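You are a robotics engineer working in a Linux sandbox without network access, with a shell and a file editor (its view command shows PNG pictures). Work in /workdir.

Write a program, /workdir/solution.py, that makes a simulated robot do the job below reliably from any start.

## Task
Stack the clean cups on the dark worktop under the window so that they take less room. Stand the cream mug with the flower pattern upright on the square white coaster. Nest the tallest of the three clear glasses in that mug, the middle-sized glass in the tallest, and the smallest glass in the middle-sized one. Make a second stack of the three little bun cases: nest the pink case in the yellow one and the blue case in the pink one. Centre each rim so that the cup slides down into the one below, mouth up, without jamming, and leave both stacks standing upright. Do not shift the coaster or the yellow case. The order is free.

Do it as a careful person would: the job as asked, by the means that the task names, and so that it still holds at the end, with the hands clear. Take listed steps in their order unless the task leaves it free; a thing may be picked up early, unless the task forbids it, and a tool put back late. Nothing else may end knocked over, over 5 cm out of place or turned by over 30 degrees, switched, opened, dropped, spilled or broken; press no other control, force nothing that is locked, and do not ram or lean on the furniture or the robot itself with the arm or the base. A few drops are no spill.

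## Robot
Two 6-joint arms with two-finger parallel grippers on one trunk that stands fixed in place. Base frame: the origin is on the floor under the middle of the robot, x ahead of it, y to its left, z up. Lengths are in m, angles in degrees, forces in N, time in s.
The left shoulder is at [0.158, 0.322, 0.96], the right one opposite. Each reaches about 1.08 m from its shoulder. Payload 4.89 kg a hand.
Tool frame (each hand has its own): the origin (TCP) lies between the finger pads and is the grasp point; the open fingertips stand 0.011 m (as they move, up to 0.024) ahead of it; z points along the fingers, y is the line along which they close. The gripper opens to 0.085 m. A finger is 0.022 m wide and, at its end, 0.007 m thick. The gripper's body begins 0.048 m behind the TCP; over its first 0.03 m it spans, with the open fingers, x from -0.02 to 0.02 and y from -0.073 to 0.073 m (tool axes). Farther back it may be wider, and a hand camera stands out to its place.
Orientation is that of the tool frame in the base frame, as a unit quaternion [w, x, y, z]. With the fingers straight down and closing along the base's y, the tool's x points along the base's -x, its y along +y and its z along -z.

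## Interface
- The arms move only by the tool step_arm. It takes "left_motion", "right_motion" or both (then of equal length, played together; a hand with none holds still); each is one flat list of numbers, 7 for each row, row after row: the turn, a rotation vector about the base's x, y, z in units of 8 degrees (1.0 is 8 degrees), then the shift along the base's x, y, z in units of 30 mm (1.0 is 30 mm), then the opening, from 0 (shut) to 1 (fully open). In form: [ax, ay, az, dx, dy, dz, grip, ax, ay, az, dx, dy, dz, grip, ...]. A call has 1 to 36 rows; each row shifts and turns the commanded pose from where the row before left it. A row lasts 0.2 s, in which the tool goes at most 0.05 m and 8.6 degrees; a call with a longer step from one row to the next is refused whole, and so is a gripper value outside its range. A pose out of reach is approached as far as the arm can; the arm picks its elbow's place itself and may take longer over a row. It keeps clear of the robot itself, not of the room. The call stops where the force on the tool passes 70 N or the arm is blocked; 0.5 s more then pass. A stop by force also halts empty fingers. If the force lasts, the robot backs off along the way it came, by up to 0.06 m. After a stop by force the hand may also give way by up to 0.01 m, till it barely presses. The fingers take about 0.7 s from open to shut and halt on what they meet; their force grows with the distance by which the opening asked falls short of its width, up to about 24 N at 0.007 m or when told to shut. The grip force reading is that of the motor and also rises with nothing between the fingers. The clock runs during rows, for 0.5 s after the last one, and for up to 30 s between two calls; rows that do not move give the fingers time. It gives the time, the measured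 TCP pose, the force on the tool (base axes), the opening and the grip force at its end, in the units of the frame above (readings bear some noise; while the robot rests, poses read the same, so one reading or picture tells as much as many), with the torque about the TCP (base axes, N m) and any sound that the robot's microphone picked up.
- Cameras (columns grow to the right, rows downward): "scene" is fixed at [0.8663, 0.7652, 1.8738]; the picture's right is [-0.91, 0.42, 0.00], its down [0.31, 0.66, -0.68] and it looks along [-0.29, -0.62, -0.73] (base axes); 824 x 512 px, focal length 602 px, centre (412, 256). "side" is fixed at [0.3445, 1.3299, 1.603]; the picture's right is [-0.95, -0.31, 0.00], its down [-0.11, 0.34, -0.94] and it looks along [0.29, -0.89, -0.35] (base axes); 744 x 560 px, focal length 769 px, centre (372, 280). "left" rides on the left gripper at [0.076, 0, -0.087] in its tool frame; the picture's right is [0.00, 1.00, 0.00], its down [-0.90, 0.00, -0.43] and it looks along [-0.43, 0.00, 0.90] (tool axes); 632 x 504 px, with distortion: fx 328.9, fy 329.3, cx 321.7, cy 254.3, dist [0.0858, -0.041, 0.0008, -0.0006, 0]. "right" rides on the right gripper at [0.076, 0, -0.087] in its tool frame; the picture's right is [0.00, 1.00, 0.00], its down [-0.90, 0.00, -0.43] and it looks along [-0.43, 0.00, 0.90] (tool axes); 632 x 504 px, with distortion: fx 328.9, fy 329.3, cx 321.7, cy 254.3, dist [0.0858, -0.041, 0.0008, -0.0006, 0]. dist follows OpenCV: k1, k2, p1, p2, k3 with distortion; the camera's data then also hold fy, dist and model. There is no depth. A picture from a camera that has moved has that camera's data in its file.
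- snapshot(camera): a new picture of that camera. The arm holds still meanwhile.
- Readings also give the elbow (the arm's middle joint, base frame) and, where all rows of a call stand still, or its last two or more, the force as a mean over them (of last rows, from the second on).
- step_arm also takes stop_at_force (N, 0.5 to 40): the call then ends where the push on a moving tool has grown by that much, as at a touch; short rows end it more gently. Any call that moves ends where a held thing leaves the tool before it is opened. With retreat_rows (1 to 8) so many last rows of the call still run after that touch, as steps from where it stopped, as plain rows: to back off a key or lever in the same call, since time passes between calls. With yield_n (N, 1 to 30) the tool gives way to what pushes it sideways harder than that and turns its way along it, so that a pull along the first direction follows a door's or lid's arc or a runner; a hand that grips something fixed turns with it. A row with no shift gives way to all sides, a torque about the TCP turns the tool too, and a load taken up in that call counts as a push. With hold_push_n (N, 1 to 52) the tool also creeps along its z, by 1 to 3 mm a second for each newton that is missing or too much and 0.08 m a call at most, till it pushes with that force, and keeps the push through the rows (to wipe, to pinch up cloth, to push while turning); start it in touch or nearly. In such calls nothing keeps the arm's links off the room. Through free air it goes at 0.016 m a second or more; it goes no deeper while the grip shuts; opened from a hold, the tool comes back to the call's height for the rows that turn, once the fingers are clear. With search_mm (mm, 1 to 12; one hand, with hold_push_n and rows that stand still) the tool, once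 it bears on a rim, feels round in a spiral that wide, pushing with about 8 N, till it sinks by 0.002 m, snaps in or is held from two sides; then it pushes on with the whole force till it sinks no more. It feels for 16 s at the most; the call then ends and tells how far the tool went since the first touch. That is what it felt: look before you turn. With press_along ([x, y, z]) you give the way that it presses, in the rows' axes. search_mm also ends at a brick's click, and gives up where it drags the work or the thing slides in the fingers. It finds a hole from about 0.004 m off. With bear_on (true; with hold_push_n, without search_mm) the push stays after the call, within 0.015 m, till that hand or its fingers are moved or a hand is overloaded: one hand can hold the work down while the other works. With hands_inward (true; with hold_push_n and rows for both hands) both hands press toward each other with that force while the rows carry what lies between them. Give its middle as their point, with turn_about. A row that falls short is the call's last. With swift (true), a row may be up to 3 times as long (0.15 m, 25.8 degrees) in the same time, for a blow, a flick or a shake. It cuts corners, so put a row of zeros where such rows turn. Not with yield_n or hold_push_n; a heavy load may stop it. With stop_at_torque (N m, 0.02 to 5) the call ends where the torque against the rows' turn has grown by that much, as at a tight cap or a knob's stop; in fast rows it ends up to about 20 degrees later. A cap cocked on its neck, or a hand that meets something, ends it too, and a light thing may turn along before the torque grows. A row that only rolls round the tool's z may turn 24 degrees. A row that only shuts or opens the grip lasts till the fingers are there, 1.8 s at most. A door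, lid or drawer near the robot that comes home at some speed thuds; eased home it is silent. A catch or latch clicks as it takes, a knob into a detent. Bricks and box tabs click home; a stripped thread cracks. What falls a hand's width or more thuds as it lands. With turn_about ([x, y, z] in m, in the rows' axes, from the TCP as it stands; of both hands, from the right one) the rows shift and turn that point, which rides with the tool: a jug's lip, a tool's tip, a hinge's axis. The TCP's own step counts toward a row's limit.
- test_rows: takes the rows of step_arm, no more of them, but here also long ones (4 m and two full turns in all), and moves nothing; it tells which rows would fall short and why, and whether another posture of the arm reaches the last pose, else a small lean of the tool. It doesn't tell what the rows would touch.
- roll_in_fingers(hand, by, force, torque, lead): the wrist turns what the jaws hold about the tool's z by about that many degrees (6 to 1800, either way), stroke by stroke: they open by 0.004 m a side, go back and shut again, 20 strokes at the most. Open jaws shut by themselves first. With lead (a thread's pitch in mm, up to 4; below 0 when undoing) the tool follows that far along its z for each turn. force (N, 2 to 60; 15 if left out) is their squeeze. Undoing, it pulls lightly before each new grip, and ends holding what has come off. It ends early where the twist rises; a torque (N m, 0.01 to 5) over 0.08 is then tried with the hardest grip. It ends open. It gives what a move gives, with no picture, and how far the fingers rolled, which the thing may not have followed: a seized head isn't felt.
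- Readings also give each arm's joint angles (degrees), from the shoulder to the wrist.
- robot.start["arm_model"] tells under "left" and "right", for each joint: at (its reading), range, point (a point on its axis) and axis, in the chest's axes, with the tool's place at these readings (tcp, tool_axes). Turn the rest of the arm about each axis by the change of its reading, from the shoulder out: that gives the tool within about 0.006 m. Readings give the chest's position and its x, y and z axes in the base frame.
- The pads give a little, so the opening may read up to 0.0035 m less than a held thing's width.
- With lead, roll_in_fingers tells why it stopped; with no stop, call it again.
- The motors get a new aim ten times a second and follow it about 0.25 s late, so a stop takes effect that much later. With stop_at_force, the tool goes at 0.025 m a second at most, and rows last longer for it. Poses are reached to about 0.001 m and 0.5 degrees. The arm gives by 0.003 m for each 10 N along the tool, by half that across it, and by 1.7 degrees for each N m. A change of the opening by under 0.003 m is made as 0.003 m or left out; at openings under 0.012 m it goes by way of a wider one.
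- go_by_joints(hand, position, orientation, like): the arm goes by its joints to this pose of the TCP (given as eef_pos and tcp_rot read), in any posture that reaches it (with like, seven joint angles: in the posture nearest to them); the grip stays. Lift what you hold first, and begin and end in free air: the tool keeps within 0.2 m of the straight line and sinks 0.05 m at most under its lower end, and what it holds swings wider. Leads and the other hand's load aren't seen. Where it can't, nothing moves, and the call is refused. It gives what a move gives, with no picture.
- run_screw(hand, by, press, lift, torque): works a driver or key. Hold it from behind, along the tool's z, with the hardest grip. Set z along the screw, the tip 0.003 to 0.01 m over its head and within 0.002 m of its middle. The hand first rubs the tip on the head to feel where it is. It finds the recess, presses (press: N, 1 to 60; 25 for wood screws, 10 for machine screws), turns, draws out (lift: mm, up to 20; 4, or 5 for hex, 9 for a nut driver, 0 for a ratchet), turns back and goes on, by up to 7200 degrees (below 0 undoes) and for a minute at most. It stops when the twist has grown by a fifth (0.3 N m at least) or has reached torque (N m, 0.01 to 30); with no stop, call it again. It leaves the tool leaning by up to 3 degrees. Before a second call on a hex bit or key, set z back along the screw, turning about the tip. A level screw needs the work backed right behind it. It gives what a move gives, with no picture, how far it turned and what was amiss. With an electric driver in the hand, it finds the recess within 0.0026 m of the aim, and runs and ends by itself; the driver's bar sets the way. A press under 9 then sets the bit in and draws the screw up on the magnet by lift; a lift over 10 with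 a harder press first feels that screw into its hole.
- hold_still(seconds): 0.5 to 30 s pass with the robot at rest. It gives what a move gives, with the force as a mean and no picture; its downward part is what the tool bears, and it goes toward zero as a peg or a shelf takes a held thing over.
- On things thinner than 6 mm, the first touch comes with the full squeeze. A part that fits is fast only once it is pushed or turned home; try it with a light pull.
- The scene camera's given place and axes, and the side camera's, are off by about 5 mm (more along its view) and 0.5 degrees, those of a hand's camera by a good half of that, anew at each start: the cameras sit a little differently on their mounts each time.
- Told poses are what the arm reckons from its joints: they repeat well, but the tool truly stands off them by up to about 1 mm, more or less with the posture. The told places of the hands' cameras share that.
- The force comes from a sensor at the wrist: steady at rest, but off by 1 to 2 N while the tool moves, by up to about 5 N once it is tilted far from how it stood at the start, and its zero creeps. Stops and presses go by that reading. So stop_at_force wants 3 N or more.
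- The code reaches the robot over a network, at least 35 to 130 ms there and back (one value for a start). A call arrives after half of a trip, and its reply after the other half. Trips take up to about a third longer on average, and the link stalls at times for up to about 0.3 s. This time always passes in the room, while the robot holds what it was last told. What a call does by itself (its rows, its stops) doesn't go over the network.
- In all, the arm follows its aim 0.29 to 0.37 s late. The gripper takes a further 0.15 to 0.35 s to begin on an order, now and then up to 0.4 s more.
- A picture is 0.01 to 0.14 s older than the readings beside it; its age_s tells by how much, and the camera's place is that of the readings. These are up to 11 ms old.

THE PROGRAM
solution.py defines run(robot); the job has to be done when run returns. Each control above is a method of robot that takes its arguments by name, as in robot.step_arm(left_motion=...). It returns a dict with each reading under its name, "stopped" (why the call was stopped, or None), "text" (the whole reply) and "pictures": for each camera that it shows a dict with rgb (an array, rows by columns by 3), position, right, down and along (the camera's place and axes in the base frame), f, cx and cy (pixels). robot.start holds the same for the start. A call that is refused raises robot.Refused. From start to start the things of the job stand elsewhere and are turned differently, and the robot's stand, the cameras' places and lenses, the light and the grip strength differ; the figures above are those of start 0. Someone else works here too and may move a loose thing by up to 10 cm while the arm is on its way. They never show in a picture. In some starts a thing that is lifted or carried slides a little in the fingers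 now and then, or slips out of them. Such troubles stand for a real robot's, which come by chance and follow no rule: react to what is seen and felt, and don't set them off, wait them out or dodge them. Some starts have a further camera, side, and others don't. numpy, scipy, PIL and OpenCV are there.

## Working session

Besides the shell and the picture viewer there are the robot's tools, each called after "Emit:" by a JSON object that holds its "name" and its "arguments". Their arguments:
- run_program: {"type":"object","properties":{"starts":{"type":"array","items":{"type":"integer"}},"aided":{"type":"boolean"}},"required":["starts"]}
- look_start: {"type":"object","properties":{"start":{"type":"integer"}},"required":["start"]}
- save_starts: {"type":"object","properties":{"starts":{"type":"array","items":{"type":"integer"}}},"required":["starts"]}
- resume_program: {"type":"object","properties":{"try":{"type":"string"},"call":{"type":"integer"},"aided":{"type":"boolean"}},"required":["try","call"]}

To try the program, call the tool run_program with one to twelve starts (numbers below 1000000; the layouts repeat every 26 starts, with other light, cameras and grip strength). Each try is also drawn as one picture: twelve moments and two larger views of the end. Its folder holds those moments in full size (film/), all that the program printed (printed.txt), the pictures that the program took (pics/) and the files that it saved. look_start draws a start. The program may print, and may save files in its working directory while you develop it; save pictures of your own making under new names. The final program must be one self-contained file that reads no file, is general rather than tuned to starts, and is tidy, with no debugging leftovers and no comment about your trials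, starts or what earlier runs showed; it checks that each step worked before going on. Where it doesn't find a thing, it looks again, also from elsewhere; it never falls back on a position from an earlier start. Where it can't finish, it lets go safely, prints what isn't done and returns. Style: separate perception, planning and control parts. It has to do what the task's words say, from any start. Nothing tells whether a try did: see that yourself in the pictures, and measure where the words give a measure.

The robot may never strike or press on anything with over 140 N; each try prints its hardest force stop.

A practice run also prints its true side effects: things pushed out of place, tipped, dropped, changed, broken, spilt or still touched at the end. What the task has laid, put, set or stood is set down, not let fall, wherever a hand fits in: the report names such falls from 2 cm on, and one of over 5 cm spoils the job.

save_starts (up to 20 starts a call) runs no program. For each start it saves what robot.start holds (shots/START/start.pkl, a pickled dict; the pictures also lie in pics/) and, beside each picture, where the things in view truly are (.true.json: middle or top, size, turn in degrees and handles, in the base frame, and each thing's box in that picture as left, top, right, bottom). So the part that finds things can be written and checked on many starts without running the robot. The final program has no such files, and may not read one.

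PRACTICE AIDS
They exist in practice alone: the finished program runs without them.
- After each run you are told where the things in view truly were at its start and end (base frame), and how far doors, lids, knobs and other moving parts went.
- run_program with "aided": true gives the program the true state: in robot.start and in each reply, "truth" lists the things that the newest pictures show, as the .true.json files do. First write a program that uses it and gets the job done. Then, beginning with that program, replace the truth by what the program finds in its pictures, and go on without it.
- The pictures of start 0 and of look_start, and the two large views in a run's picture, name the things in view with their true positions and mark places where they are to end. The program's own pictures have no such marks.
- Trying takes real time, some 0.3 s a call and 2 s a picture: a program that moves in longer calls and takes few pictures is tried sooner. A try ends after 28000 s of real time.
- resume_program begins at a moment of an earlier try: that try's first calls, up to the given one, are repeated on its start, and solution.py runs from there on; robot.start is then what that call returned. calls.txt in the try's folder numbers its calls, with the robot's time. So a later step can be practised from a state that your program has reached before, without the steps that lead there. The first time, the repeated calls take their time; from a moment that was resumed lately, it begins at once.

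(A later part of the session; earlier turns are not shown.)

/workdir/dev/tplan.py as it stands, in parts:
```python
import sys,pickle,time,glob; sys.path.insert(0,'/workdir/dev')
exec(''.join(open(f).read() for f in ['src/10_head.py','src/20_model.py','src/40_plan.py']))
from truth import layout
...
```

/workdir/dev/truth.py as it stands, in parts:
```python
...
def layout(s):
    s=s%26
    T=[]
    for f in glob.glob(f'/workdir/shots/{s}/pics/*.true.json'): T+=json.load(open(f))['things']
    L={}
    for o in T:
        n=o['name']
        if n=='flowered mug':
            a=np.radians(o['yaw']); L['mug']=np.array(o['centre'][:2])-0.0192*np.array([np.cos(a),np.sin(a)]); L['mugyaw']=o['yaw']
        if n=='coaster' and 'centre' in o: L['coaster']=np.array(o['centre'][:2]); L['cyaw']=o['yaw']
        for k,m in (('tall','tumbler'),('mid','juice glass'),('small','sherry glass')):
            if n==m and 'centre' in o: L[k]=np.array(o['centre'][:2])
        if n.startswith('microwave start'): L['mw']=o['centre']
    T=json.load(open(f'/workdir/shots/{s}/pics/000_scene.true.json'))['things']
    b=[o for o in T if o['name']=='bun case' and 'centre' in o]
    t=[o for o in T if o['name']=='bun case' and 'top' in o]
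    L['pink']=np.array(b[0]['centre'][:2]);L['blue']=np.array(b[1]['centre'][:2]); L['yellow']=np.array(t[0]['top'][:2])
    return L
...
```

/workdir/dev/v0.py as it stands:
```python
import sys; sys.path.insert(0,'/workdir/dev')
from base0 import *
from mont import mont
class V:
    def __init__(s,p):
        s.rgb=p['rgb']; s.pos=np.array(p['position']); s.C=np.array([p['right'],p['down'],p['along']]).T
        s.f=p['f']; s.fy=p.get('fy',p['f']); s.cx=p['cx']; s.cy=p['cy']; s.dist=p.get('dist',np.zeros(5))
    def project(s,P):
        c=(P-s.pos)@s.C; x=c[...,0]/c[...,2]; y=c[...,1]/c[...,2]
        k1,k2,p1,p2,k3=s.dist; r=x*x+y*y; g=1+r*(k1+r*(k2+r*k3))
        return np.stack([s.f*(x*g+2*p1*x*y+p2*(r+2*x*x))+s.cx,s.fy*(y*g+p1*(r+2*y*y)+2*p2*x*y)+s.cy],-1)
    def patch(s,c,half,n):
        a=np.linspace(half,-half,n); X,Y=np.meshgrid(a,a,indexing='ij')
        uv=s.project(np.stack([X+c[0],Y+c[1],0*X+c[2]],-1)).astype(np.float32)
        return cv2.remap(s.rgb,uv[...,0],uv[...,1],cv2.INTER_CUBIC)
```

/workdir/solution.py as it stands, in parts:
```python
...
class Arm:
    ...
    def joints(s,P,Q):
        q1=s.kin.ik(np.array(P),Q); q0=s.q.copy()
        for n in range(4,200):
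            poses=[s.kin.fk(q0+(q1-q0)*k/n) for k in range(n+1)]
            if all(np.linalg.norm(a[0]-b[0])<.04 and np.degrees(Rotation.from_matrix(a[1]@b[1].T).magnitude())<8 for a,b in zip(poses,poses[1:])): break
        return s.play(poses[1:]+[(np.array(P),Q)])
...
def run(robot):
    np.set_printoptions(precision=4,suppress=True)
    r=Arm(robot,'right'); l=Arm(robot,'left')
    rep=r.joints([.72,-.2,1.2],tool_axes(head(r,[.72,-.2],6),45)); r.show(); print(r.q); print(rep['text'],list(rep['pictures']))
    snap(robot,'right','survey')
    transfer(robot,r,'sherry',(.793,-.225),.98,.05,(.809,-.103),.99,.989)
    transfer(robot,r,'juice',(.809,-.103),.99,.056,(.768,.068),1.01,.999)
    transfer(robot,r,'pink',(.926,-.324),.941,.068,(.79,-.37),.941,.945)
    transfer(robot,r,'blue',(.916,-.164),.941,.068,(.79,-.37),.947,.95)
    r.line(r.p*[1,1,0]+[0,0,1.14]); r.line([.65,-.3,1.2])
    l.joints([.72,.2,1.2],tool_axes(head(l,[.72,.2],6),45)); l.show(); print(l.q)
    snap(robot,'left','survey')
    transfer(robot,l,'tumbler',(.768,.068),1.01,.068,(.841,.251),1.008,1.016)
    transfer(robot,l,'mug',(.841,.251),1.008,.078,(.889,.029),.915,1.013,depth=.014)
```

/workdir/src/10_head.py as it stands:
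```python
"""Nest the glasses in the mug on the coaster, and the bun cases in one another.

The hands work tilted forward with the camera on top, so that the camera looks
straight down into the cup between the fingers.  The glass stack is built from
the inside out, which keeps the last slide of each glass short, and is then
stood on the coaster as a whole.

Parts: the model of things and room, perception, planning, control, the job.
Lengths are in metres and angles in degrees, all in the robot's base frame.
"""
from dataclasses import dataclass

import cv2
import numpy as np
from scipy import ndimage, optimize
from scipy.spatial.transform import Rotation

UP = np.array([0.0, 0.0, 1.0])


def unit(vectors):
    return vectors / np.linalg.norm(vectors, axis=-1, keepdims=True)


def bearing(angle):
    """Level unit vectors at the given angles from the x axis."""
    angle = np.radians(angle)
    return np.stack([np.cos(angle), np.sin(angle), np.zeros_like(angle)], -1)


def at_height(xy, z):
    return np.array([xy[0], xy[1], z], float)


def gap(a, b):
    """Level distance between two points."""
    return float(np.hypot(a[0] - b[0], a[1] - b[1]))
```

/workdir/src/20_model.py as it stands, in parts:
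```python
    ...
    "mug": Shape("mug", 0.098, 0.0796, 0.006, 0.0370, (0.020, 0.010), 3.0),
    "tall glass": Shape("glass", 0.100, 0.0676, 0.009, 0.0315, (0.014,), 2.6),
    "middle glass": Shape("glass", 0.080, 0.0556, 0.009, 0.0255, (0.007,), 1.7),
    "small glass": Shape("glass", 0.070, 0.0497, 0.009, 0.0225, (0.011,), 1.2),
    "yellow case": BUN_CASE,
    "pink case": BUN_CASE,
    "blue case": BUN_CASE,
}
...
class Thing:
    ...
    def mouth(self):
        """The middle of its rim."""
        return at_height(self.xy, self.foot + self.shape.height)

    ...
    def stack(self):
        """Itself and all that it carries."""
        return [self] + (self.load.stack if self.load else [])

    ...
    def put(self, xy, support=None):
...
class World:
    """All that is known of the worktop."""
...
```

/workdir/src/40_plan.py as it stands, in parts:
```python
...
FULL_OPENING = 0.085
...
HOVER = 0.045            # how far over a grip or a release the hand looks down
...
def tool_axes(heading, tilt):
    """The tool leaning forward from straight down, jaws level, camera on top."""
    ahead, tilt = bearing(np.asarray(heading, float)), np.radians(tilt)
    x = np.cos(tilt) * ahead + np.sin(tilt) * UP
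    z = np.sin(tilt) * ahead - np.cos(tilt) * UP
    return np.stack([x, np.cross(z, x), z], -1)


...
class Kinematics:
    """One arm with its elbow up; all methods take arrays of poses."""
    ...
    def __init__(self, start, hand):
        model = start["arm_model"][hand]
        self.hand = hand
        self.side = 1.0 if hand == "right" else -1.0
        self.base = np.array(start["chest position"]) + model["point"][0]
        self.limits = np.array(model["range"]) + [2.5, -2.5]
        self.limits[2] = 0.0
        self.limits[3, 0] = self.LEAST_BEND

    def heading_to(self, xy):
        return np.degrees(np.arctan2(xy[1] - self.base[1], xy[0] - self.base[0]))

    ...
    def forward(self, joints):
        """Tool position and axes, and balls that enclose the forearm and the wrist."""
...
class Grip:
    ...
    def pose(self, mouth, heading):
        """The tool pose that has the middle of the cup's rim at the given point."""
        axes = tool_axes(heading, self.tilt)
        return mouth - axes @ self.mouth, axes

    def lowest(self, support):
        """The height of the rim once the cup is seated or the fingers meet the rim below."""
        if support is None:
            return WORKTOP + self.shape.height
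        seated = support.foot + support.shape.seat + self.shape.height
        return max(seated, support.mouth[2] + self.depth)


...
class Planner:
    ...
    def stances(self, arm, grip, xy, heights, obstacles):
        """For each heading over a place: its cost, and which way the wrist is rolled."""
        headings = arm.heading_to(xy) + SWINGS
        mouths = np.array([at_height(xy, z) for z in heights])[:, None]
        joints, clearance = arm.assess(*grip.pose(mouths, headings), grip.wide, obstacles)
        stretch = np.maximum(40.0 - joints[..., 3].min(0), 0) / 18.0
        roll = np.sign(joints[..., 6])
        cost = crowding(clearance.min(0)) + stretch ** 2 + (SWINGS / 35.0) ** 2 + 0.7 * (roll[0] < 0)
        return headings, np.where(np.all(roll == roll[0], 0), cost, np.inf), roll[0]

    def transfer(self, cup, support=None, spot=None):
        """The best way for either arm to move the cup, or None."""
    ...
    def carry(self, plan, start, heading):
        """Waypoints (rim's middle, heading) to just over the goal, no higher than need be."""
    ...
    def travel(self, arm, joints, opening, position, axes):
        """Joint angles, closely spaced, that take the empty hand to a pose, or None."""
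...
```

```bash
cd /workdir; python3 - <<'E'
s=open('src/40_plan.py').read()
s=s.replace("""        self.limits = np.array(model["range"]) + [2.5, -2.5]
""","""        self.limits = np.array(model["range"]) + [1.0, -1.0]
""")
s=s.replace("""        return headings, np.where(np.all(roll == roll[0], 0), cost, np.inf), roll[0]""","""        steady = np.all((roll == roll[0]) & (np.abs(joints[..., 6]) < arm.limits[6, 1] - 4), 0)
        return headings, np.where(steady, cost, np.inf), roll[0]""")
open('src/40_plan.py','w').write(s)
E
cat > src/50_control.py <<'E'
# ======================================================================
# Control: moving one arm
# ======================================================================

class Setback(Exception):
    """A step did not go as planned; the job looks again and plans anew."""


class Arm:
    ROW_SHIFT, ROW_TURN, MOST_ROWS = 0.030, 8.0, 36

    def __init__(self, robot, hand):
        self.robot = robot
        self.hand = hand
        self.kinematics = Kinematics(robot.start, hand)
        self.opening = FULL_OPENING
        self.read(robot.start)

    def read(self, reply):
        w, x, y, z = reply[f"{self.hand}_tcp_rot"]
        self.axes = Rotation.from_quat([x, y, z, w]).as_matrix()
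        self.position = np.array(reply[f"{self.hand}_eef_pos"], float)
        self.joints = np.array(reply[f"{self.hand}_joint angles"], float)
        self.force = np.array(reply[f"{self.hand}_contact_force"], float)
        self.width = reply[f"{self.hand}_gripper_width"]

    def play(self, positions, axes, rest=1, touch=None):
        """Go through poses, a row each; with touch, tell whether that force ended it."""
        positions = np.concatenate([[self.position], positions])
        axes = np.concatenate([[self.axes], axes])
        turns = Rotation.from_matrix(axes[1:] @ np.swapaxes(axes[:-1], 1, 2)).as_rotvec(degrees=True)
        steps = np.hstack([turns / self.ROW_TURN, np.diff(positions, axis=0) / self.ROW_SHIFT])
        steps = np.vstack([steps, np.zeros((rest, 6))])
        rows = np.hstack([steps, np.full((len(steps), 1), min(self.opening / FULL_OPENING, 1.0))])
        options = {} if touch is None else {"stop_at_force": touch}
        for first in range(0, len(rows), self.MOST_ROWS):
            motion = {f"{self.hand}_motion": rows[first:first + self.MOST_ROWS].ravel().tolist()}
            reply = self.robot.step_arm(**motion, **options)
            self.read(reply)
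            if reply["stopped"]:
                if touch is not None and "force" in reply["stopped"]:
                    return True
                raise Setback(f"the {self.hand} arm was {reply['stopped']}")
        return False

    def follow(self, joints):
        positions, axes, _ = self.kinematics.forward(joints[1:])
        self.play(positions, axes)

    def glide(self, poses, pace=0.020, **options):
        """Go straight from pose to pose at so many metres a row, easing in and out."""
        positions = np.array([self.position] + [pose[0] for pose in poses])
        turns = Rotation.from_matrix([self.axes] + [pose[1] for pose in poses])
        lengths = np.maximum(np.linalg.norm(np.diff(positions, axis=0), axis=1) / pace,
                             np.degrees((turns[1:] * turns[:-1].inv()).magnitude()) / 4.0)
        times = np.concatenate([[0.0], np.cumsum(lengths + 1e-6)])
        speeds = np.ones(int(times[-1]) + 2)
        speeds[[0, -1]] = 0.5
        ticks = np.minimum(np.cumsum(speeds) / speeds.sum() * times[-1], times[-1])
        points = np.stack([np.interp(ticks, times, column) for column in positions.T], -1)
        return self.play(points, Slerp(times, turns)(ticks).as_matrix(), **options)

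    def shift(self, step, **options):
        return self.glide([(self.position + step, self.axes)], **options)

    def set_opening(self, opening):
        self.opening = opening
        self.play([self.position], [self.axes], rest=3)

    def bearing_load(self):
        """The downward force on the tool at rest."""
        self.read(self.robot.hold_still(seconds=0.5))
        return -self.force[2]


E
sed -i 's/from scipy.spatial.transform import Rotation/from scipy.spatial.transform import Rotation, Slerp/' src/10_head.py
cat > dev/aided1.py <<'E'
import pickle,time
LOG=[]
TN={'mug':'flowered mug','coaster':'coaster','tall glass':'tumbler','middle glass':'juice glass','small glass':'sherry glass'}
class Job:
    def __init__(s,robot):
        s.robot=robot; s.arms={h:Arm(robot,h) for h in ('left','right')}; s.world=World()
        s.planner=Planner(s.world,[a.kinematics for a in s.arms.values()]); s.active=None
        T=robot.start['truth']
        b=[o for o in T if o['name']=='bun case' and 'centre' in o]; t=[o for o in T if o['name']=='bun case' and 'top' in o]
        s.world['pink case'].xy=np.array(b[0]['centre'][:2]); s.world['blue case'].xy=np.array(b[1]['centre'][:2]); s.world['yellow case'].xy=np.array(t[0]['top'][:2])
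        s.update(T)
        for k,(xy,e) in EDGES.items():
            if gap(xy,s.world['coaster'].xy)<.003: s.world.bowl=np.array([e+.43,-.13])
        s.t0=time.time()
    def update(s,T):
        for n,m in TN.items():
            for o in T:
                if o['name']==m and 'centre' in o:
                    xy=np.array(o['centre'][:2])
                    if n=='mug': xy=xy-.0192*bearing(o['yaw'])[:2]; s.world[n].yaw=o['yaw']
                    s.world[n].xy=xy
                    if o.get('tilt',0)>3: print('TILT',o)
        cs=[s.world[n] for n in ('pink case','blue case','yellow case')]
        obs=[np.array(o['centre'][:2]) for o in T if o['name']=='bun case' and 'centre' in o]
        for xy in obs:
            if min(gap(xy,c.xy) for c in cs)>.012:
                free=[c for c in cs if min(gap(o,c.xy) for o in obs)>.012]
                c=min(free,key=lambda c:gap(c.xy,xy)); c.xy=xy
    def look(s,arm,tag,upd=True):
        r=s.robot.snapshot(camera=arm.hand); p=dict(r['pictures'][arm.hand]); p['rgb']=cv2.imencode('.png',p['rgb'])[1]
        LOG.append(dict(tag=tag,hand=arm.hand,pic=p,pos=arm.position,axes=arm.axes,width=arm.width,joints=arm.joints,force=arm.force,truth=r['truth'],belief={n:(t.xy.copy(),t.mouth[2]) for n,t in s.world.things.items()}))
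        if upd:
            old={n:t.xy.copy() for n,t in s.world.things.items()}
            s.update(r['truth'])
            for n,t in s.world.things.items():
                if gap(old[n],t.xy)>.004: print('  MOVED',n,'at',tag,old[n],t.xy)
    def use(s,arm):
        if s.active is not None and s.active is not arm: s.park(s.active)
        s.active=arm
    def park(s,arm):
        k=arm.kinematics; xy=(.52,-.34*k.side)
        s.go(arm,at_height(xy,1.2),tool_axes(k.heading_to(xy)+6*k.side,30))
    def go(s,arm,p,R):
        path=s.planner.travel(arm.kinematics,arm.joints,arm.opening,p,R)
        if path is None: raise Setback('no path')
        arm.follow(path)
    def survey(s,first=False):
        for hand in ('left','right'):
            arm=s.arms[hand]; k=arm.kinematics; s.use(arm)
            if first and hand=='left': s.park(s.arms['right']) if False else None
            for i,(x,y,z,sw,tilt) in enumerate([(.70,.24,1.22,4,20),(.86,.20,1.17,4,36),(.76,.02,1.19,4,30)]):
                xy=(x,-y*k.side); R=tool_axes(k.heading_to(xy)+sw*k.side,tilt)
                if i==0 and first:
                    s.go(arm,at_height(xy,z),R@Rotation.from_euler('z',-150*k.side,degrees=True).as_matrix()); s.look(arm,'roll')
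                s.go(arm,at_height(xy,z),R); s.look(arm,f'survey{i}')
    def step(s,a,b):
        cup,sup=s.world[a],s.world[b]
        pl=s.planner.transfer(cup,sup)
        if pl is None: raise Setback('no plan')
        arm=s.arms[pl.arm.hand]; g=pl.grip; s.use(arm)
        print(a,'->',b,arm.hand,g.tilt,g.depth,round(pl.pick_heading),round(pl.place_heading),'real',round(time.time()-s.t0))
        arm.opening=FULL_OPENING
        x0=sup.xy.copy()
        s.go(arm,*g.pose(at_height(sup.xy,g.lowest(sup)+HOVER),pl.place_heading)); s.look(arm,f'target:{b}')
        if gap(x0,sup.xy)>.015: raise Setback('target moved')
        x0=cup.xy.copy()
        s.go(arm,*g.pose(cup.mouth+HOVER*UP,pl.pick_heading)); s.look(arm,f'hover:{a}')
        if gap(x0,cup.xy)>.015: raise Setback('cup moved')
        x0=cup.xy.copy(); arm.opening=g.wide
        if arm.glide([g.pose(cup.mouth+.025*UP,pl.pick_heading),g.pose(cup.mouth,pl.pick_heading)],touch=6): raise Setback('touched')
        s.look(arm,f'at:{a}')
        if gap(x0,cup.xy)>.003: raise Setback('cup moved')
        l0=arm.bearing_load()
        arm.set_opening(g.closed-(0 if cup.shape.kind=='case' else .008)); w0=arm.width
        try:
            arm.shift(.012*UP,pace=.008); l1=arm.bearing_load()
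            s.look(arm,f'held:{a}',False)
            print('   width',w0,arm.width,'load',round(l1-l0,2))
            path=s.planner.carry(pl,arm.position+arm.axes@g.mouth,pl.pick_heading)
            if path is None: raise Setback('no carry')
            arm.glide([g.pose(*w) for w in path]); l2=arm.bearing_load()
            s.look(arm,f'over:{a}',False)
            low=g.lowest(sup)
            hit=arm.glide([g.pose(at_height(sup.xy,low+.006),pl.place_heading)],touch=4.5,rest=0)
            if not hit: hit=arm.glide([g.pose(at_height(sup.xy,low-.004),pl.place_heading)],touch=3,pace=.002)
            m=arm.position+arm.axes@g.mouth
            print('   down',hit,np.round((m-at_height(sup.xy,low))*1000,1),'load',round(l2-l0,2),round(arm.bearing_load()-l0,2),'w',arm.width)
            s.look(arm,f'down:{a}',False)
        except Setback as e:
            print('   in hand',e,'z over pick',round((arm.position+arm.axes@g.mouth-cup.mouth)[2],3),'dist',round(gap(arm.position,cup.xy),3),'w',arm.width)
            s.look(arm,f'lost:{a}',False); print([ (o['name'],o['centre'],o['tilt']) for o in LOG[-1]['truth'] if 'tilt' in o])
            arm.set_opening(g.wide); raise
        arm.set_opening(g.wide)
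        cup.put(sup.xy,sup)
        arm.shift(HOVER*UP); s.look(arm,f'after:{a}')
def run(robot):
    np.set_printoptions(precision=4,suppress=True)
    j=Job(robot)
    try:
        j.survey(True)
        for a,b in [('small glass','middle glass'),('middle glass','tall glass'),('tall glass','mug'),('pink case','yellow case'),('blue case','pink case'),('mug','coaster')]:
            for k in range(4):
                try: j.step(a,b); break
                except Setback as e:
                    print('SETBACK',e); j.active.shift(.05*UP); j.look(j.active,'recover')
        j.survey()
        j.park(j.active)
    finally:
        pickle.dump(LOG,open('log.pkl','wb'))
E
cat > dev/mkaided.py <<'E'
import sys; sys.path.insert(0,'/workdir/dev')
from truth import layout
E={0:.685,1:.635,2:.635,3:.685,4:.735,5:.685,6:.735,7:.685,8:.685,9:.635,10:.635,11:.735,12:.735,13:.685,14:.635,15:.685,16:.735,17:.685,18:.685,19:.635,20:.735,21:.735,22:.685,23:.685,24:.635,25:.685}
ed={s:(tuple(map(float,layout(s)['coaster'])),e) for s,e in E.items()}
open('solution.py','w').write(''.join(open(f).read() for f in ['src/10_head.py','src/20_model.py','src/40_plan.py','src/50_control.py'])+f'EDGES={ed}\n'+open('dev/aided1.py').read())
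E
python3 dev/mkaided.py
python3 - <<'E'
import sys; sys.path.insert(0,'dev')
from v0 import *
# which stand does each layout have? edge strength of the bowl's rim at the three offsets
for s in range(26):
    d=pickle.load(open(f'shots/{s}/start.pkl','rb')); v=V(d['pictures']['scene'])
    g=cv2.GaussianBlur(v.rgb.astype(np.float32),(0,0),1)[...,1]
    a=np.linspace(0,6.28,90); best=[]
    for x in np.arange(.95,1.3,.004):
        for y in np.arange(-.25,0,.004):
            val=[]
            for r in (.111,.122):
                uv=v.project(np.c_[x+r*np.cos(a),y+r*np.sin(a),0*a+.975]).astype(np.float32)
                val.append(np.log(cv2.remap(g,uv[None,:,0],uv[None,:,1],1,borderMode=cv2.BORDER_REPLICATE)+10))
            best.append((np.clip(val[0]-val[1],-.5,.5).mean(),x,y))
    b=max(best); print(s,round(b[1]-.43,3),round(b[2],3),end=' | ')
E
```

```text
0 0.656 -0.11 | 1 0.628 -0.15 | 2 0.632 -0.126 | 3 0.688 -0.126 | 4 0.728 -0.13 | 5 0.668 -0.142 | 6 0.724 -0.134 | 7 0.664 -0.142 | 8 0.672 -0.126 | 9 0.64 -0.126 | 10 0.636 -0.122 | 11 0.728 -0.118 | 12 0.736 -0.138 | 13 0.672 -0.106 | 14 0.64 -0.162 | 15 0.676 -0.122 | 16 0.72 -0.17 | 17 0.684 -0.126 | 18 0.68 -0.114 | 19 0.644 -0.118 | 20 0.748 -0.126 | 21 0.676 -0.114 | 22 0.684 -0.138 | 23 0.64 -0.126 | 24 0.628 -0.114 | 25 0.688 -0.122 | 
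```

```bash
cd /workdir; sed -i 's/21:.735/21:.685/; s/23:.685/23:.635/' dev/mkaided.py dev/tplan.py; python3 dev/mkaided.py; python3 -c "import ast;ast.parse(open('solution.py').read())"
```

```text
(no output)
```

Emit:
{"name": "run_program", "arguments": {"starts": [1,21,16], "aided": true}}

```text
start 1: the program crashed; ended at 173 s after 105 calls; force stops 0; side effects: none; picture: runs/004_start1/film.png
truly, at the start (base frame, m): flowered mug middle [0.864, 0.244, 0.959], turned 139.0 degrees; coaster middle [0.951, 0.075, 0.912], turned -85.0 degrees; tumbler middle [0.79, 0.07, 0.96], turned -62.0 degrees; sill mug top [0.878, 0.232, 0.916], turned 139.0 degrees; juice glass middle [0.904, -0.046, 0.95], turned 84.0 degrees; tumbler top [0.79, 0.07, 0.919], turned -62.0 degrees; sherry glass middle [0.806, -0.221, 0.945], turned -162.0 degrees; juice glass top [0.904, -0.046, 0.919], turned 84.0 degrees; bun case middle [0.925, -0.313, 0.926], turned -39.0 degrees; bun case top [0.692, -0.282, 0.914], turned 138.0 degrees; bun case middle [0.755, -0.128, 0.926], turned -73.0 degrees; bun case top [0.925, -0.313, 0.914], turned -39.0 degrees
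truly, at the end (base frame, m): flowered mug middle [0.864, 0.244, 0.959], turned 139.0 degrees; coaster middle [0.951, 0.075, 0.912], turned -85.0 degrees; tumbler middle [0.88, 0.231, 0.966], turned -49.0 degrees; sill mug top [0.878, 0.232, 0.916], turned 139.0 degrees; juice glass middle [0.88, 0.23, 0.965], turned 107.0 degrees; tumbler top [0.88, 0.231, 0.925], turned -49.0 degrees; sherry glass middle [0.88, 0.23, 0.97], turned -125.0 degrees; juice glass top [0.88, 0.23, 0.934], turned 107.0 degrees; bun case middle [0.926, -0.314, 0.926], turned -40.0 degrees; bun case top [0.692, -0.282, 0.914], turned 137.0 degrees; bun case middle [0.755, -0.128, 0.926], turned -73.0 degrees; bun case top [0.926, -0.314, 0.914], turned -40.0 degrees; bun case middle [0.692, -0.282, 0.926], turned 137.0 degrees; washing machine program dial middle [0.601, -0.058, 0.778], turned to -0.0 degrees (shut 0.0, open 315.0); apple middle [1.002, -0.141, 0.952], turned -141.0 degrees; avocado middle [1.056, -0.188, 0.94], turned 165.0 degrees
truly, parts that move: microwave start button slides from 0 (shut) to 2 (open) mm: -0 at the start, -0 to -0 on the way, -0 at the end; microwave stop button slides from 0 (shut) to 2 (open) mm: -0 at the start, -0 to -0 on the way, -0 at the end; microwave time dial turns from 0 (shut) to 330 (open) degrees: 0 at the start, 0 to 0 on the way, 0 at the end; washing machine soap drawer slides from 0 (shut) to 200 (open) mm: 0 at the start, 0 to 0 on the way, 0 at the end; washing machine program dial turns from 0 (shut) to 315 (open) degrees: -0 at the start, -0 to -0 on the way, -0 at the end; washing machine power button slides from 0 (shut) to 2 (open) mm: -0 at the start, -0 to -0 on the way, -0 at the end
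small glass -> middle glass left 45 0.011 -45 -33 real 81
   width 0.0496 0.0496 load 3.1
   down True [-0.   0.  -0.2] load 1.5 0.0 w 0.0496
middle glass -> tall glass right 45 0.007 28 38 real 184
   width 0.0552 0.0552 load 3.9
   down True [0.2 0.1 1.3] load 3.6 3.5 w 0.0552
tall glass -> mug left 45 0.014 -30 -17 real 293
   width 0.0672 0.0672 load 4.9
   down True [ 0.2 -0.2 -0.2] load 5.6 2.5 w 0.0672
pink case -> yellow case right 45 0.011 11 12 real 403
   width 0.0616 0.0611 load 0.6
   down False [-0.5 -0.2 -4.1] load 0.3 -0.9 w 0.0611
Traceback (most recent call last):
  File "solution.py", line 693, in run
    try: j.step(a,b); break
         ~~~~~~^^^^^
  File "solution.py", line 685, in step
    arm.shift(HOVER*UP); s.look(arm,f'after:{a}')
                         ~~~~~~^^^^^^^^^^^^^^^^^^
  File "solution.py", line 624, in look
    s.update(r['truth'])
    ~~~~~~~~^^^^^^^^^^^^
  File "solution.py", line 618, in update
    c=min(free,key=lambda c:gap(c.xy,xy)); c.xy=xy
ValueError: min() iterable argument is empty

start 21: the program crashed; ended at 164 s after 103 calls; force stops 0; side effects: none; picture: runs/004_start21/film.png
truly, at the start (base frame, m): flowered mug middle [0.798, 0.137, 0.959], turned -158.0 degrees; coaster middle [1.044, 0.059, 0.912], turned -88.0 degrees; tumbler middle [0.809, 0.318, 0.96], turned -104.0 degrees; sill mug top [0.815, 0.144, 0.916], turned -158.0 degrees; juice glass middle [0.801, -0.073, 0.95], turned 32.0 degrees; tumbler top [0.809, 0.318, 0.919], turned -104.0 degrees; sherry glass middle [0.799, 0.004, 0.945], turned 93.0 degrees; juice glass top [0.801, -0.073, 0.919], turned 32.0 degrees; bun case middle [0.964, -0.326, 0.926], turned 91.0 degrees; bun case top [0.809, -0.38, 0.914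], turned 25.0 degrees; bun case middle [0.892, -0.181, 0.926], turned -111.0 degrees; bun case top [0.964, -0.326, 0.914], turned 91.0 degrees
truly, at the end (base frame, m): flowered mug middle [0.798, 0.137, 0.959], turned -158.0 degrees; coaster middle [1.044, 0.059, 0.912], turned -88.0 degrees; tumbler middle [0.817, 0.143, 0.966], turned -117.0 degrees; sill mug top [0.815, 0.144, 0.916], turned -158.0 degrees; juice glass middle [0.817, 0.145, 0.965], turned 47.0 degrees; tumbler top [0.817, 0.143, 0.925], turned -117.0 degrees; sherry glass middle [0.817, 0.145, 0.979], turned 111.0 degrees; juice glass top [0.817, 0.145, 0.934], turned 47.0 degrees; bun case middle [0.964, -0.327, 0.926], turned 90.0 degrees; bun case top [0.809, -0.38, 0.914], turned 25.0 degrees; bun case middle [0.892, -0.181, 0.926], turned -111.0 degrees; bun case top [0.964, -0.327, 0.914], turned 90.0 degrees; bun case middle [0.809, -0.38, 0.926], turned 25.0 degrees; washing machine power button middle [0.659, -0.213, 0.762], slid to -0.0 (shut 0.0, open 0.002); apple middle [1.052, -0.141, 0.952], turned -141.0 degrees; bread bin middle [0.94, -0.708, 1.027], turned 180.0 degrees
truly, parts that move: washing machine soap drawer slides from 0 (shut) to 200 (open) mm: 0 at the start, 0 to 0 on the way, 0 at the end; washing machine program dial turns from 0 (shut) to 315 (open) degrees: -0 at the start, -0 to -0 on the way, -0 at the end; microwave time dial turns from 0 (shut) to 330 (open) degrees: 0 at the start, 0 to 0 on the way, 0 at the end; washing machine power button slides from 0 (shut) to 2 (open) mm: -0 at the start, -0 to -0 on the way, -0 at the end
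small glass -> middle glass left 45 0.011 -41 -38 real 79
   width 0.0495 0.0495 load 2.0
   down True [ 0.2  0.  -0.2] load 2.0 0.3 w 0.0495
middle glass -> tall glass left 45 0.007 -38 -12 real 167
   width 0.0555 0.0555 load 3.1
   down True [-0.3 -0.7 -0.3] load 3.9 3.8 w 0.0555
tall glass -> mug left 45 0.014 -12 -24 real 276
   width 0.0675 0.0675 load 5.4
   down True [ 0.5  0.6 -0.3] load 4.7 3.1 w 0.0675
pink case -> yellow case right 45 0.011 10 7 real 383
   width 0.0615 0.0612 load -0.2
   down False [-0.6 -0.4 -4. ] load 0.0 -0.8 w 0.0612
Traceback (most recent call last):
  File "solution.py", line 693, in run
    try: j.step(a,b); break
         ~~~~~~^^^^^
  File "solution.py", line 685, in step
    arm.shift(HOVER*UP); s.look(arm,f'after:{a}')
                         ~~~~~~^^^^^^^^^^^^^^^^^^
  File "solution.py", line 624, in look
    s.update(r['truth'])
    ~~~~~~~~^^^^^^^^^^^^
  File "solution.py", line 618, in update
    c=min(free,key=lambda c:gap(c.xy,xy)); c.xy=xy
ValueError: min() iterable argument is empty

start 16: the program crashed; ended at 169 s after 107 calls; force stops 0; side effects: none; picture: runs/004_start16/film.png
truly, at the start (base frame, m): flowered mug middle [0.828, 0.158, 0.959], turned 151.0 degrees; coaster middle [0.892, -0.055, 0.912], turned -10.0 degrees; tumbler middle [0.99, 0.127, 0.96], turned -27.0 degrees; sill mug top [0.844, 0.149, 0.916], turned 151.0 degrees; juice glass middle [0.794, -0.102, 0.95], turned 87.0 degrees; tumbler top [0.99, 0.127, 0.919], turned -27.0 degrees; sherry glass middle [0.885, -0.221, 0.945], turned 9.0 degrees; juice glass top [0.794, -0.102, 0.919], turned 87.0 degrees; bun case middle [1.011, -0.399, 0.926], turned 156.0 degrees; bun case top [0.809, -0.315, 0.914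], turned 127.0 degrees; bun case middle [1.014, 0.005, 0.926], turned -98.0 degrees; bun case top [1.011, -0.399, 0.914], turned 156.0 degrees
truly, at the end (base frame, m): flowered mug middle [0.827, 0.157, 0.959], turned 151.0 degrees; coaster middle [0.892, -0.055, 0.912], turned -10.0 degrees; tumbler middle [0.844, 0.147, 0.966], turned -27.0 degrees; sill mug top [0.843, 0.148, 0.916], turned 151.0 degrees; juice glass middle [0.845, 0.145, 0.965], turned 116.0 degrees; tumbler top [0.844, 0.147, 0.925], turned -27.0 degrees; sherry glass middle [0.845, 0.145, 0.97], turned 39.0 degrees; juice glass top [0.845, 0.145, 0.934], turned 116.0 degrees; bun case middle [0.983, -0.387, 0.926], turned 158.0 degrees; bun case top [0.809, -0.315, 0.914], turned 127.0 degrees; bun case middle [1.014, 0.005, 0.926], turned -98.0 degrees; bun case top [0.983, -0.387, 0.914], turned 158.0 degrees; bun case middle [0.809, -0.315, 0.926], turned 127.0 degrees; washing machine start button middle [0.709, -0.368, 0.762], slid to -0.0 (shut 0.0, open 0.002); washing machine power button middle [0.709, -0.263, 0.762], slid to -0.0 (shut 0.0, open 0.002); washing machine program dial middle [0.701, -0.108, 0.778], turned to -0.0 degrees (shut 0.0, open 315.0)
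truly, parts that move: washing machine soap drawer slides from 0 (shut) to 200 (open) mm: 0 at the start, 0 to 0 on the way, 0 at the end; washing machine program dial turns from 0 (shut) to 315 (open) degrees: -0 at the start, -0 to -0 on the way, -0 at the end; microwave start button slides from 0 (shut) to 2 (open) mm: -0 at the start, -0 to -0 on the way, -0 at the end; microwave stop button slides from 0 (shut) to 2 (open) mm: -0 at the start, -0 to -0 on the way, -0 at the end; washing machine power button slides from 0 (shut) to 2 (open) mm: -0 at the start, -0 to -0 on the way, -0 at the end; washing machine start button slides from 0 (shut) to 2 (open) mm: -0 at the start, -0 to -0 on the way, -0 at the end
small glass -> middle glass right 45 0.011 18 27 real 74
  MOVED middle glass at target:middle glass [ 0.794 -0.102] [ 0.802 -0.17 ]
SETBACK target moved
  MOVED middle glass at recover [ 0.802 -0.17 ] [ 0.804 -0.18 ]
small glass -> middle glass left 45 0.011 -46 -43 real 98
   width 0.0491 0.0491 load 2.3
   down True [ 0.   0.2 -0.4] load 1.9 0.4 w 0.0491
middle glass -> tall glass left 45 0.007 -43 -21 real 218
   width 0.0556 0.0556 load 3.6
   down True [-0.6  0.  -0.2] load 3.0 2.3 w 0.0556
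  MOVED middle glass at after:middle glass [0.99  0.127] [0.991 0.123]
  MOVED small glass at after:middle glass [0.99  0.127] [0.991 0.123]
tall glass -> mug left 45 0.014 -22 -23 real 336
   width 0.0668 0.0668 load 5.7
   down True [-0.1 -0.4  0. ] load 5.5 2.8 w 0.0668
pink case -> yellow case right 45 0.011 5 12 real 445
   width 0.0615 0.0615 load 0.6
   down False [ 0.4 -0.5 -4.4] load 0.0 -0.4 w 0.0611
Traceback (most recent call last):
  File "solution.py", line 693, in run
    try: j.step(a,b); break
         ~~~~~~^^^^^
  File "solution.py", line 685, in step
    arm.shift(HOVER*UP); s.look(arm,f'after:{a}')
                         ~~~~~~^^^^^^^^^^^^^^^^^^
  File "solution.py", line 624, in look
    s.update(r['truth'])
    ~~~~~~~~^^^^^^^^^^^^
  File "solution.py", line 618, in update
    c=min(free,key=lambda c:gap(c.xy,xy)); c.xy=xy
ValueError: min() iterable argument is empty
```

```bash
cd /workdir; ls -la . src dev runs; nproc; free -g; wc -l src/* dev/*
```

```text
.:
total 68
drwxr-xr-x  8 agent agent  4096 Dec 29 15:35 .
drwxr-xr-x 22 root  root   4096 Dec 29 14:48 ..
drwxr-xr-x  2 agent agent  4096 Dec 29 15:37 dev
drwxr-xr-x  2 agent agent  4096 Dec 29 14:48 pics
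drwxr-xr-x  6 agent agent  4096 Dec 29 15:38 runs
drwxr-xr-x 28 agent agent  4096 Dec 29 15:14 shots
-rw-r--r--  1 agent agent 33235 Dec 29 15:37 solution.py
drwxr-xr-x  2 agent agent  4096 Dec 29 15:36 src
drwxr-xr-x  3 agent agent  4096 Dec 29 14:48 start0

dev:
total 4328
drwxr-xr-x 2 agent agent   4096 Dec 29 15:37 .
drwxr-xr-x 8 agent agent   4096 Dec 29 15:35 ..
-rw-r--r-- 1 agent agent   6378 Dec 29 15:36 aided1.py
-rw-r--r-- 1 agent agent   3953 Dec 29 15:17 base0.py
-rw-r--r-- 1 agent agent   2757 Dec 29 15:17 exp1.py
-rw-r--r-- 1 agent agent    441 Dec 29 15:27 logm.py
-rw-r--r-- 1 agent agent 805752 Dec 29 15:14 m0.jpg
-rw-r--r-- 1 agent agent 833961 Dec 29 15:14 m1.jpg
-rw-r--r-- 1 agent agent 899883 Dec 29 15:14 m2.jpg
-rw-r--r-- 1 agent agent 930352 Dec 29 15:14 m3.jpg
-rw-r--r-- 1 agent agent    527 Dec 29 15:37 mkaided.py
-rw-r--r-- 1 agent agent    706 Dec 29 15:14 mont.py
-rw-r--r-- 1 agent agent    627 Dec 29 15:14 survey.py
-rw-r--r-- 1 agent agent    362 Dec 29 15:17 t1.py
-rw-r--r-- 1 agent agent   1910 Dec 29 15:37 tplan.py
-rw-r--r-- 1 agent agent   1724 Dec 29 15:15 truth.py
-rw-r--r-- 1 agent agent    835 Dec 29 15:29 v0.py
-rw-r--r-- 1 agent agent 482181 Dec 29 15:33 z.jpg
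-rw-r--r-- 1 agent agent 410393 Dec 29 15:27 z1.jpg

runs:
total 24
drwxr-xr-x 6 agent agent 4096 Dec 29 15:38 .
drwxr-xr-x 8 agent agent 4096 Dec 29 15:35 ..
drwxr-xr-x 4 agent agent 4096 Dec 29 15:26 003_start0
drwxr-xr-x 4 agent agent 4096 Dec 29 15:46 004_start1
drwxr-xr-x 4 agent agent 4096 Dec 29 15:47 004_start16
drwxr-xr-x 4 agent agent 4096 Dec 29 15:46 004_start21

src:
total 40
drwxr-xr-x 2 agent agent  4096 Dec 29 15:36 .
drwxr-xr-x 8 agent agent  4096 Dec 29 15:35 ..
-rw-r--r-- 1 agent agent  1165 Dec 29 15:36 10_head.py
-rw-r--r-- 1 agent agent  5631 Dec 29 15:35 20_model.py
-rw-r--r-- 1 agent agent 15757 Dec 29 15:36 40_plan.py
-rw-r--r-- 1 agent agent  3550 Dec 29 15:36 50_control.py
2
               total        used        free      shared  buff/cache   available
Mem:               3           0           3           0           0           3
Swap:              0           0           0
     39 src/10_head.py
    145 src/20_model.py
    330 src/40_plan.py
     75 src/50_control.py
    109 dev/aided1.py
     80 dev/base0.py
     45 dev/exp1.py
     10 dev/logm.py
   2648 dev/m0.jpg
   2683 dev/m1.jpg
   2971 dev/m2.jpg
   3126 dev/m3.jpg
      5 dev/mkaided.py
     14 dev/mont.py
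      9 dev/survey.py
     10 dev/t1.py
     30 dev/tplan.py
     31 dev/truth.py
     15 dev/v0.py
   1575 dev/z.jpg
   1416 dev/z1.jpg
  15366 total
```

```bash
cd /workdir; cat src/10_head.py src/20_model.py
```

```text
"""Nest the glasses in the mug on the coaster, and the bun cases in one another.

The hands work tilted forward with the camera on top, so that the camera looks
straight down into the cup between the fingers.  The glass stack is built from
the inside out, which keeps the last slide of each glass short, and is then
stood on the coaster as a whole.

Parts: the model of things and room, perception, planning, control, the job.
Lengths are in metres and angles in degrees, all in the robot's base frame.
"""
from dataclasses import dataclass

import cv2
import numpy as np
from scipy import ndimage, optimize
from scipy.spatial.transform import Rotation, Slerp

UP = np.array([0.0, 0.0, 1.0])


def unit(vectors):
    return vectors / np.linalg.norm(vectors, axis=-1, keepdims=True)


def bearing(angle):
    """Level unit vectors at the given angles from the x axis."""
    angle = np.radians(angle)
    return np.stack([np.cos(angle), np.sin(angle), np.zeros_like(angle)], -1)


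def at_height(xy, z):
    return np.array([xy[0], xy[1], z], float)


def gap(a, b):
    """Level distance between two points."""
    return float(np.hypot(a[0] - b[0], a[1] - b[1]))


# ======================================================================
# Model: the things and the room
# ======================================================================

WORKTOP = 0.910


@dataclass(frozen=True)
class Shape:
    kind: str
    height: float
    width: float        # across the rim, as the fingers meet it
    seat: float = 0.0   # from its foot up to the foot of what stands in or on it
    rim: float = 0.0    # radius of the circle that its rim draws in a picture
    depths: tuple = ()  # how far below the rim the fingers may reach, best first
    weight: float = 0.0


BUN_CASE = Shape("case", 0.031, 0.0680, 0.013, 0.0325, (0.011,), 0.1)
SHAPES = {
    "coaster": Shape("coaster", 0.005, 0.0950, 0.005),
    "mug": Shape("mug", 0.098, 0.0796, 0.006, 0.0370, (0.020, 0.010), 3.0),
    "tall glass": Shape("glass", 0.100, 0.0676, 0.009, 0.0315, (0.014,), 2.6),
    "middle glass": Shape("glass", 0.080, 0.0556, 0.009, 0.0255, (0.007,), 1.7),
    "small glass": Shape("glass", 0.070, 0.0497, 0.009, 0.0225, (0.011,), 1.2),
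    "yellow case": BUN_CASE,
    "pink case": BUN_CASE,
    "blue case": BUN_CASE,
}
HANDLE_SPOKES = (0.050, 0.068)  # where the mug's handle is, from the mug's axis
HANDLE_RADIUS = 0.011
HANDLE_SPAN = (0.022, 0.086)    # its lowest and highest point over the mug's foot

# The kitchen, measured from the middle of the fruit bowl.
BOWL_RADIUS, BOWL_RIM = 0.115, 0.975
FREE_WORKTOP = ((-0.43, -0.48), (0.14, 0.53))
KITCHEN_POSTS = (  # x, y, radius, top
    (0.000, 0.000, BOWL_RADIUS + 0.003, BOWL_RIM + 0.003),  # fruit bowl
    (0.000, 0.000, 0.100, 1.020),                           # fruit
    (0.090, 0.170, 0.080, 0.980),                           # small bowl
    (0.090, -0.240, 0.095, 1.100),                          # toaster
    (0.055, -0.350, 0.095, 1.100),
)
KITCHEN_BOXES = (  # lowest and highest corner
    ((-0.43, -0.75, 0.000), (0.20, 1.50, WORKTOP)),  # worktop
    ((-0.34, -0.70, WORKTOP), (0.00, -0.49, 1.150)),  # bread bin
    ((-0.39, -0.70, 1.303), (0.09, -0.35, 1.600)),   # microwave
    ((-0.37, -0.70, 1.275), (0.00, -0.36, 1.310)),   # its brackets
    ((-0.35, -0.40, 1.330), (-0.22, -0.31, 1.560)),  # its dial and handle
)


class Thing:
    """A thing of the job and where it is believed to be."""

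    def __init__(self, name):
        self.name = name
        self.shape = SHAPES[name]
        self.xy = None
        self.yaw = 0.0       # of the mug's handle or the coaster's edges
        self.support = None  # what it stands in or on, if not the bare worktop
        self.load = None     # what stands in or on it

    @property
    def foot(self):
        if self.support is None:
            return WORKTOP
        return self.support.foot + self.support.shape.seat

    @property
    def mouth(self):
        """The middle of its rim."""
        return at_height(self.xy, self.foot + self.shape.height)

    @property
    def stack(self):
        """Itself and all that it carries."""
        return [self] + (self.load.stack if self.load else [])

    @property
    def top(self):
        return max(thing.mouth[2] for thing in self.stack)

    def put(self, xy, support=None):
        if self.support is not None:
            self.support.load = None
        self.support = support
        if support is not None:
            support.load = self
        for thing in self.stack:
            thing.xy = np.array(xy[:2], float)

    def posts(self):
        """Upright cylinders (x, y, radius, top) that enclose it, the body first."""
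        radius = self.shape.width * (0.65 if self.shape.kind == "coaster" else 0.5)
        posts = [(*self.xy, radius, self.mouth[2])]
        if self.shape.kind == "mug":
            posts += [(*(self.xy + spoke * bearing(self.yaw)[:2]), HANDLE_RADIUS,
                       self.foot + HANDLE_SPAN[1]) for spoke in HANDLE_SPOKES]
        return posts


class World:
    """All that is known of the worktop."""

    def __init__(self):
        self.things = {name: Thing(name) for name in SHAPES}
        self.bowl = None

    def __getitem__(self, name):
        return self.things[name]

    def obstacles(self, without=(), open_to=()):
        """The room less some things, and less the bodies of those that are worked on."""
        posts = [(x + self.bowl[0], y + self.bowl[1], radius, top)
                 for x, y, radius, top in KITCHEN_POSTS]
        for thing in self.things.values():
            if thing.xy is not None and thing not in without:
                posts += thing.posts()[1 if thing in open_to else 0:]
        return Obstacles(np.array(posts), np.array(KITCHEN_BOXES) + at_height(self.bowl, 0))

    def on_worktop(self, xy, margin):
        low, high = np.array(FREE_WORKTOP) + self.bowl
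        return np.all((xy >= low + margin) & (xy <= high - margin), axis=-1)


@dataclass
class Obstacles:
    posts: np.ndarray
    boxes: np.ndarray

    def clearance(self, balls):
        """The least distance from sets of balls (..., n, [x, y, z, radius])."""
        balls = balls.astype(np.float32)
        x, y, z, radius = np.moveaxis(balls, -1, 0)
        least = np.full(x.shape, np.inf, np.float32)
        for px, py, size, top in self.posts.tolist():
            aside = np.maximum(np.sqrt((x - px) ** 2 + (y - py) ** 2) - size, 0)
            least = np.minimum(least, aside ** 2 + np.maximum(z - top, 0) ** 2)
        for low, high in self.boxes.tolist():
            least = np.minimum(least, sum((v - np.clip(v, a, b)) ** 2
                                          for v, a, b in zip((x, y, z), low, high)))
        return (np.sqrt(least) - radius).min(-1)
```

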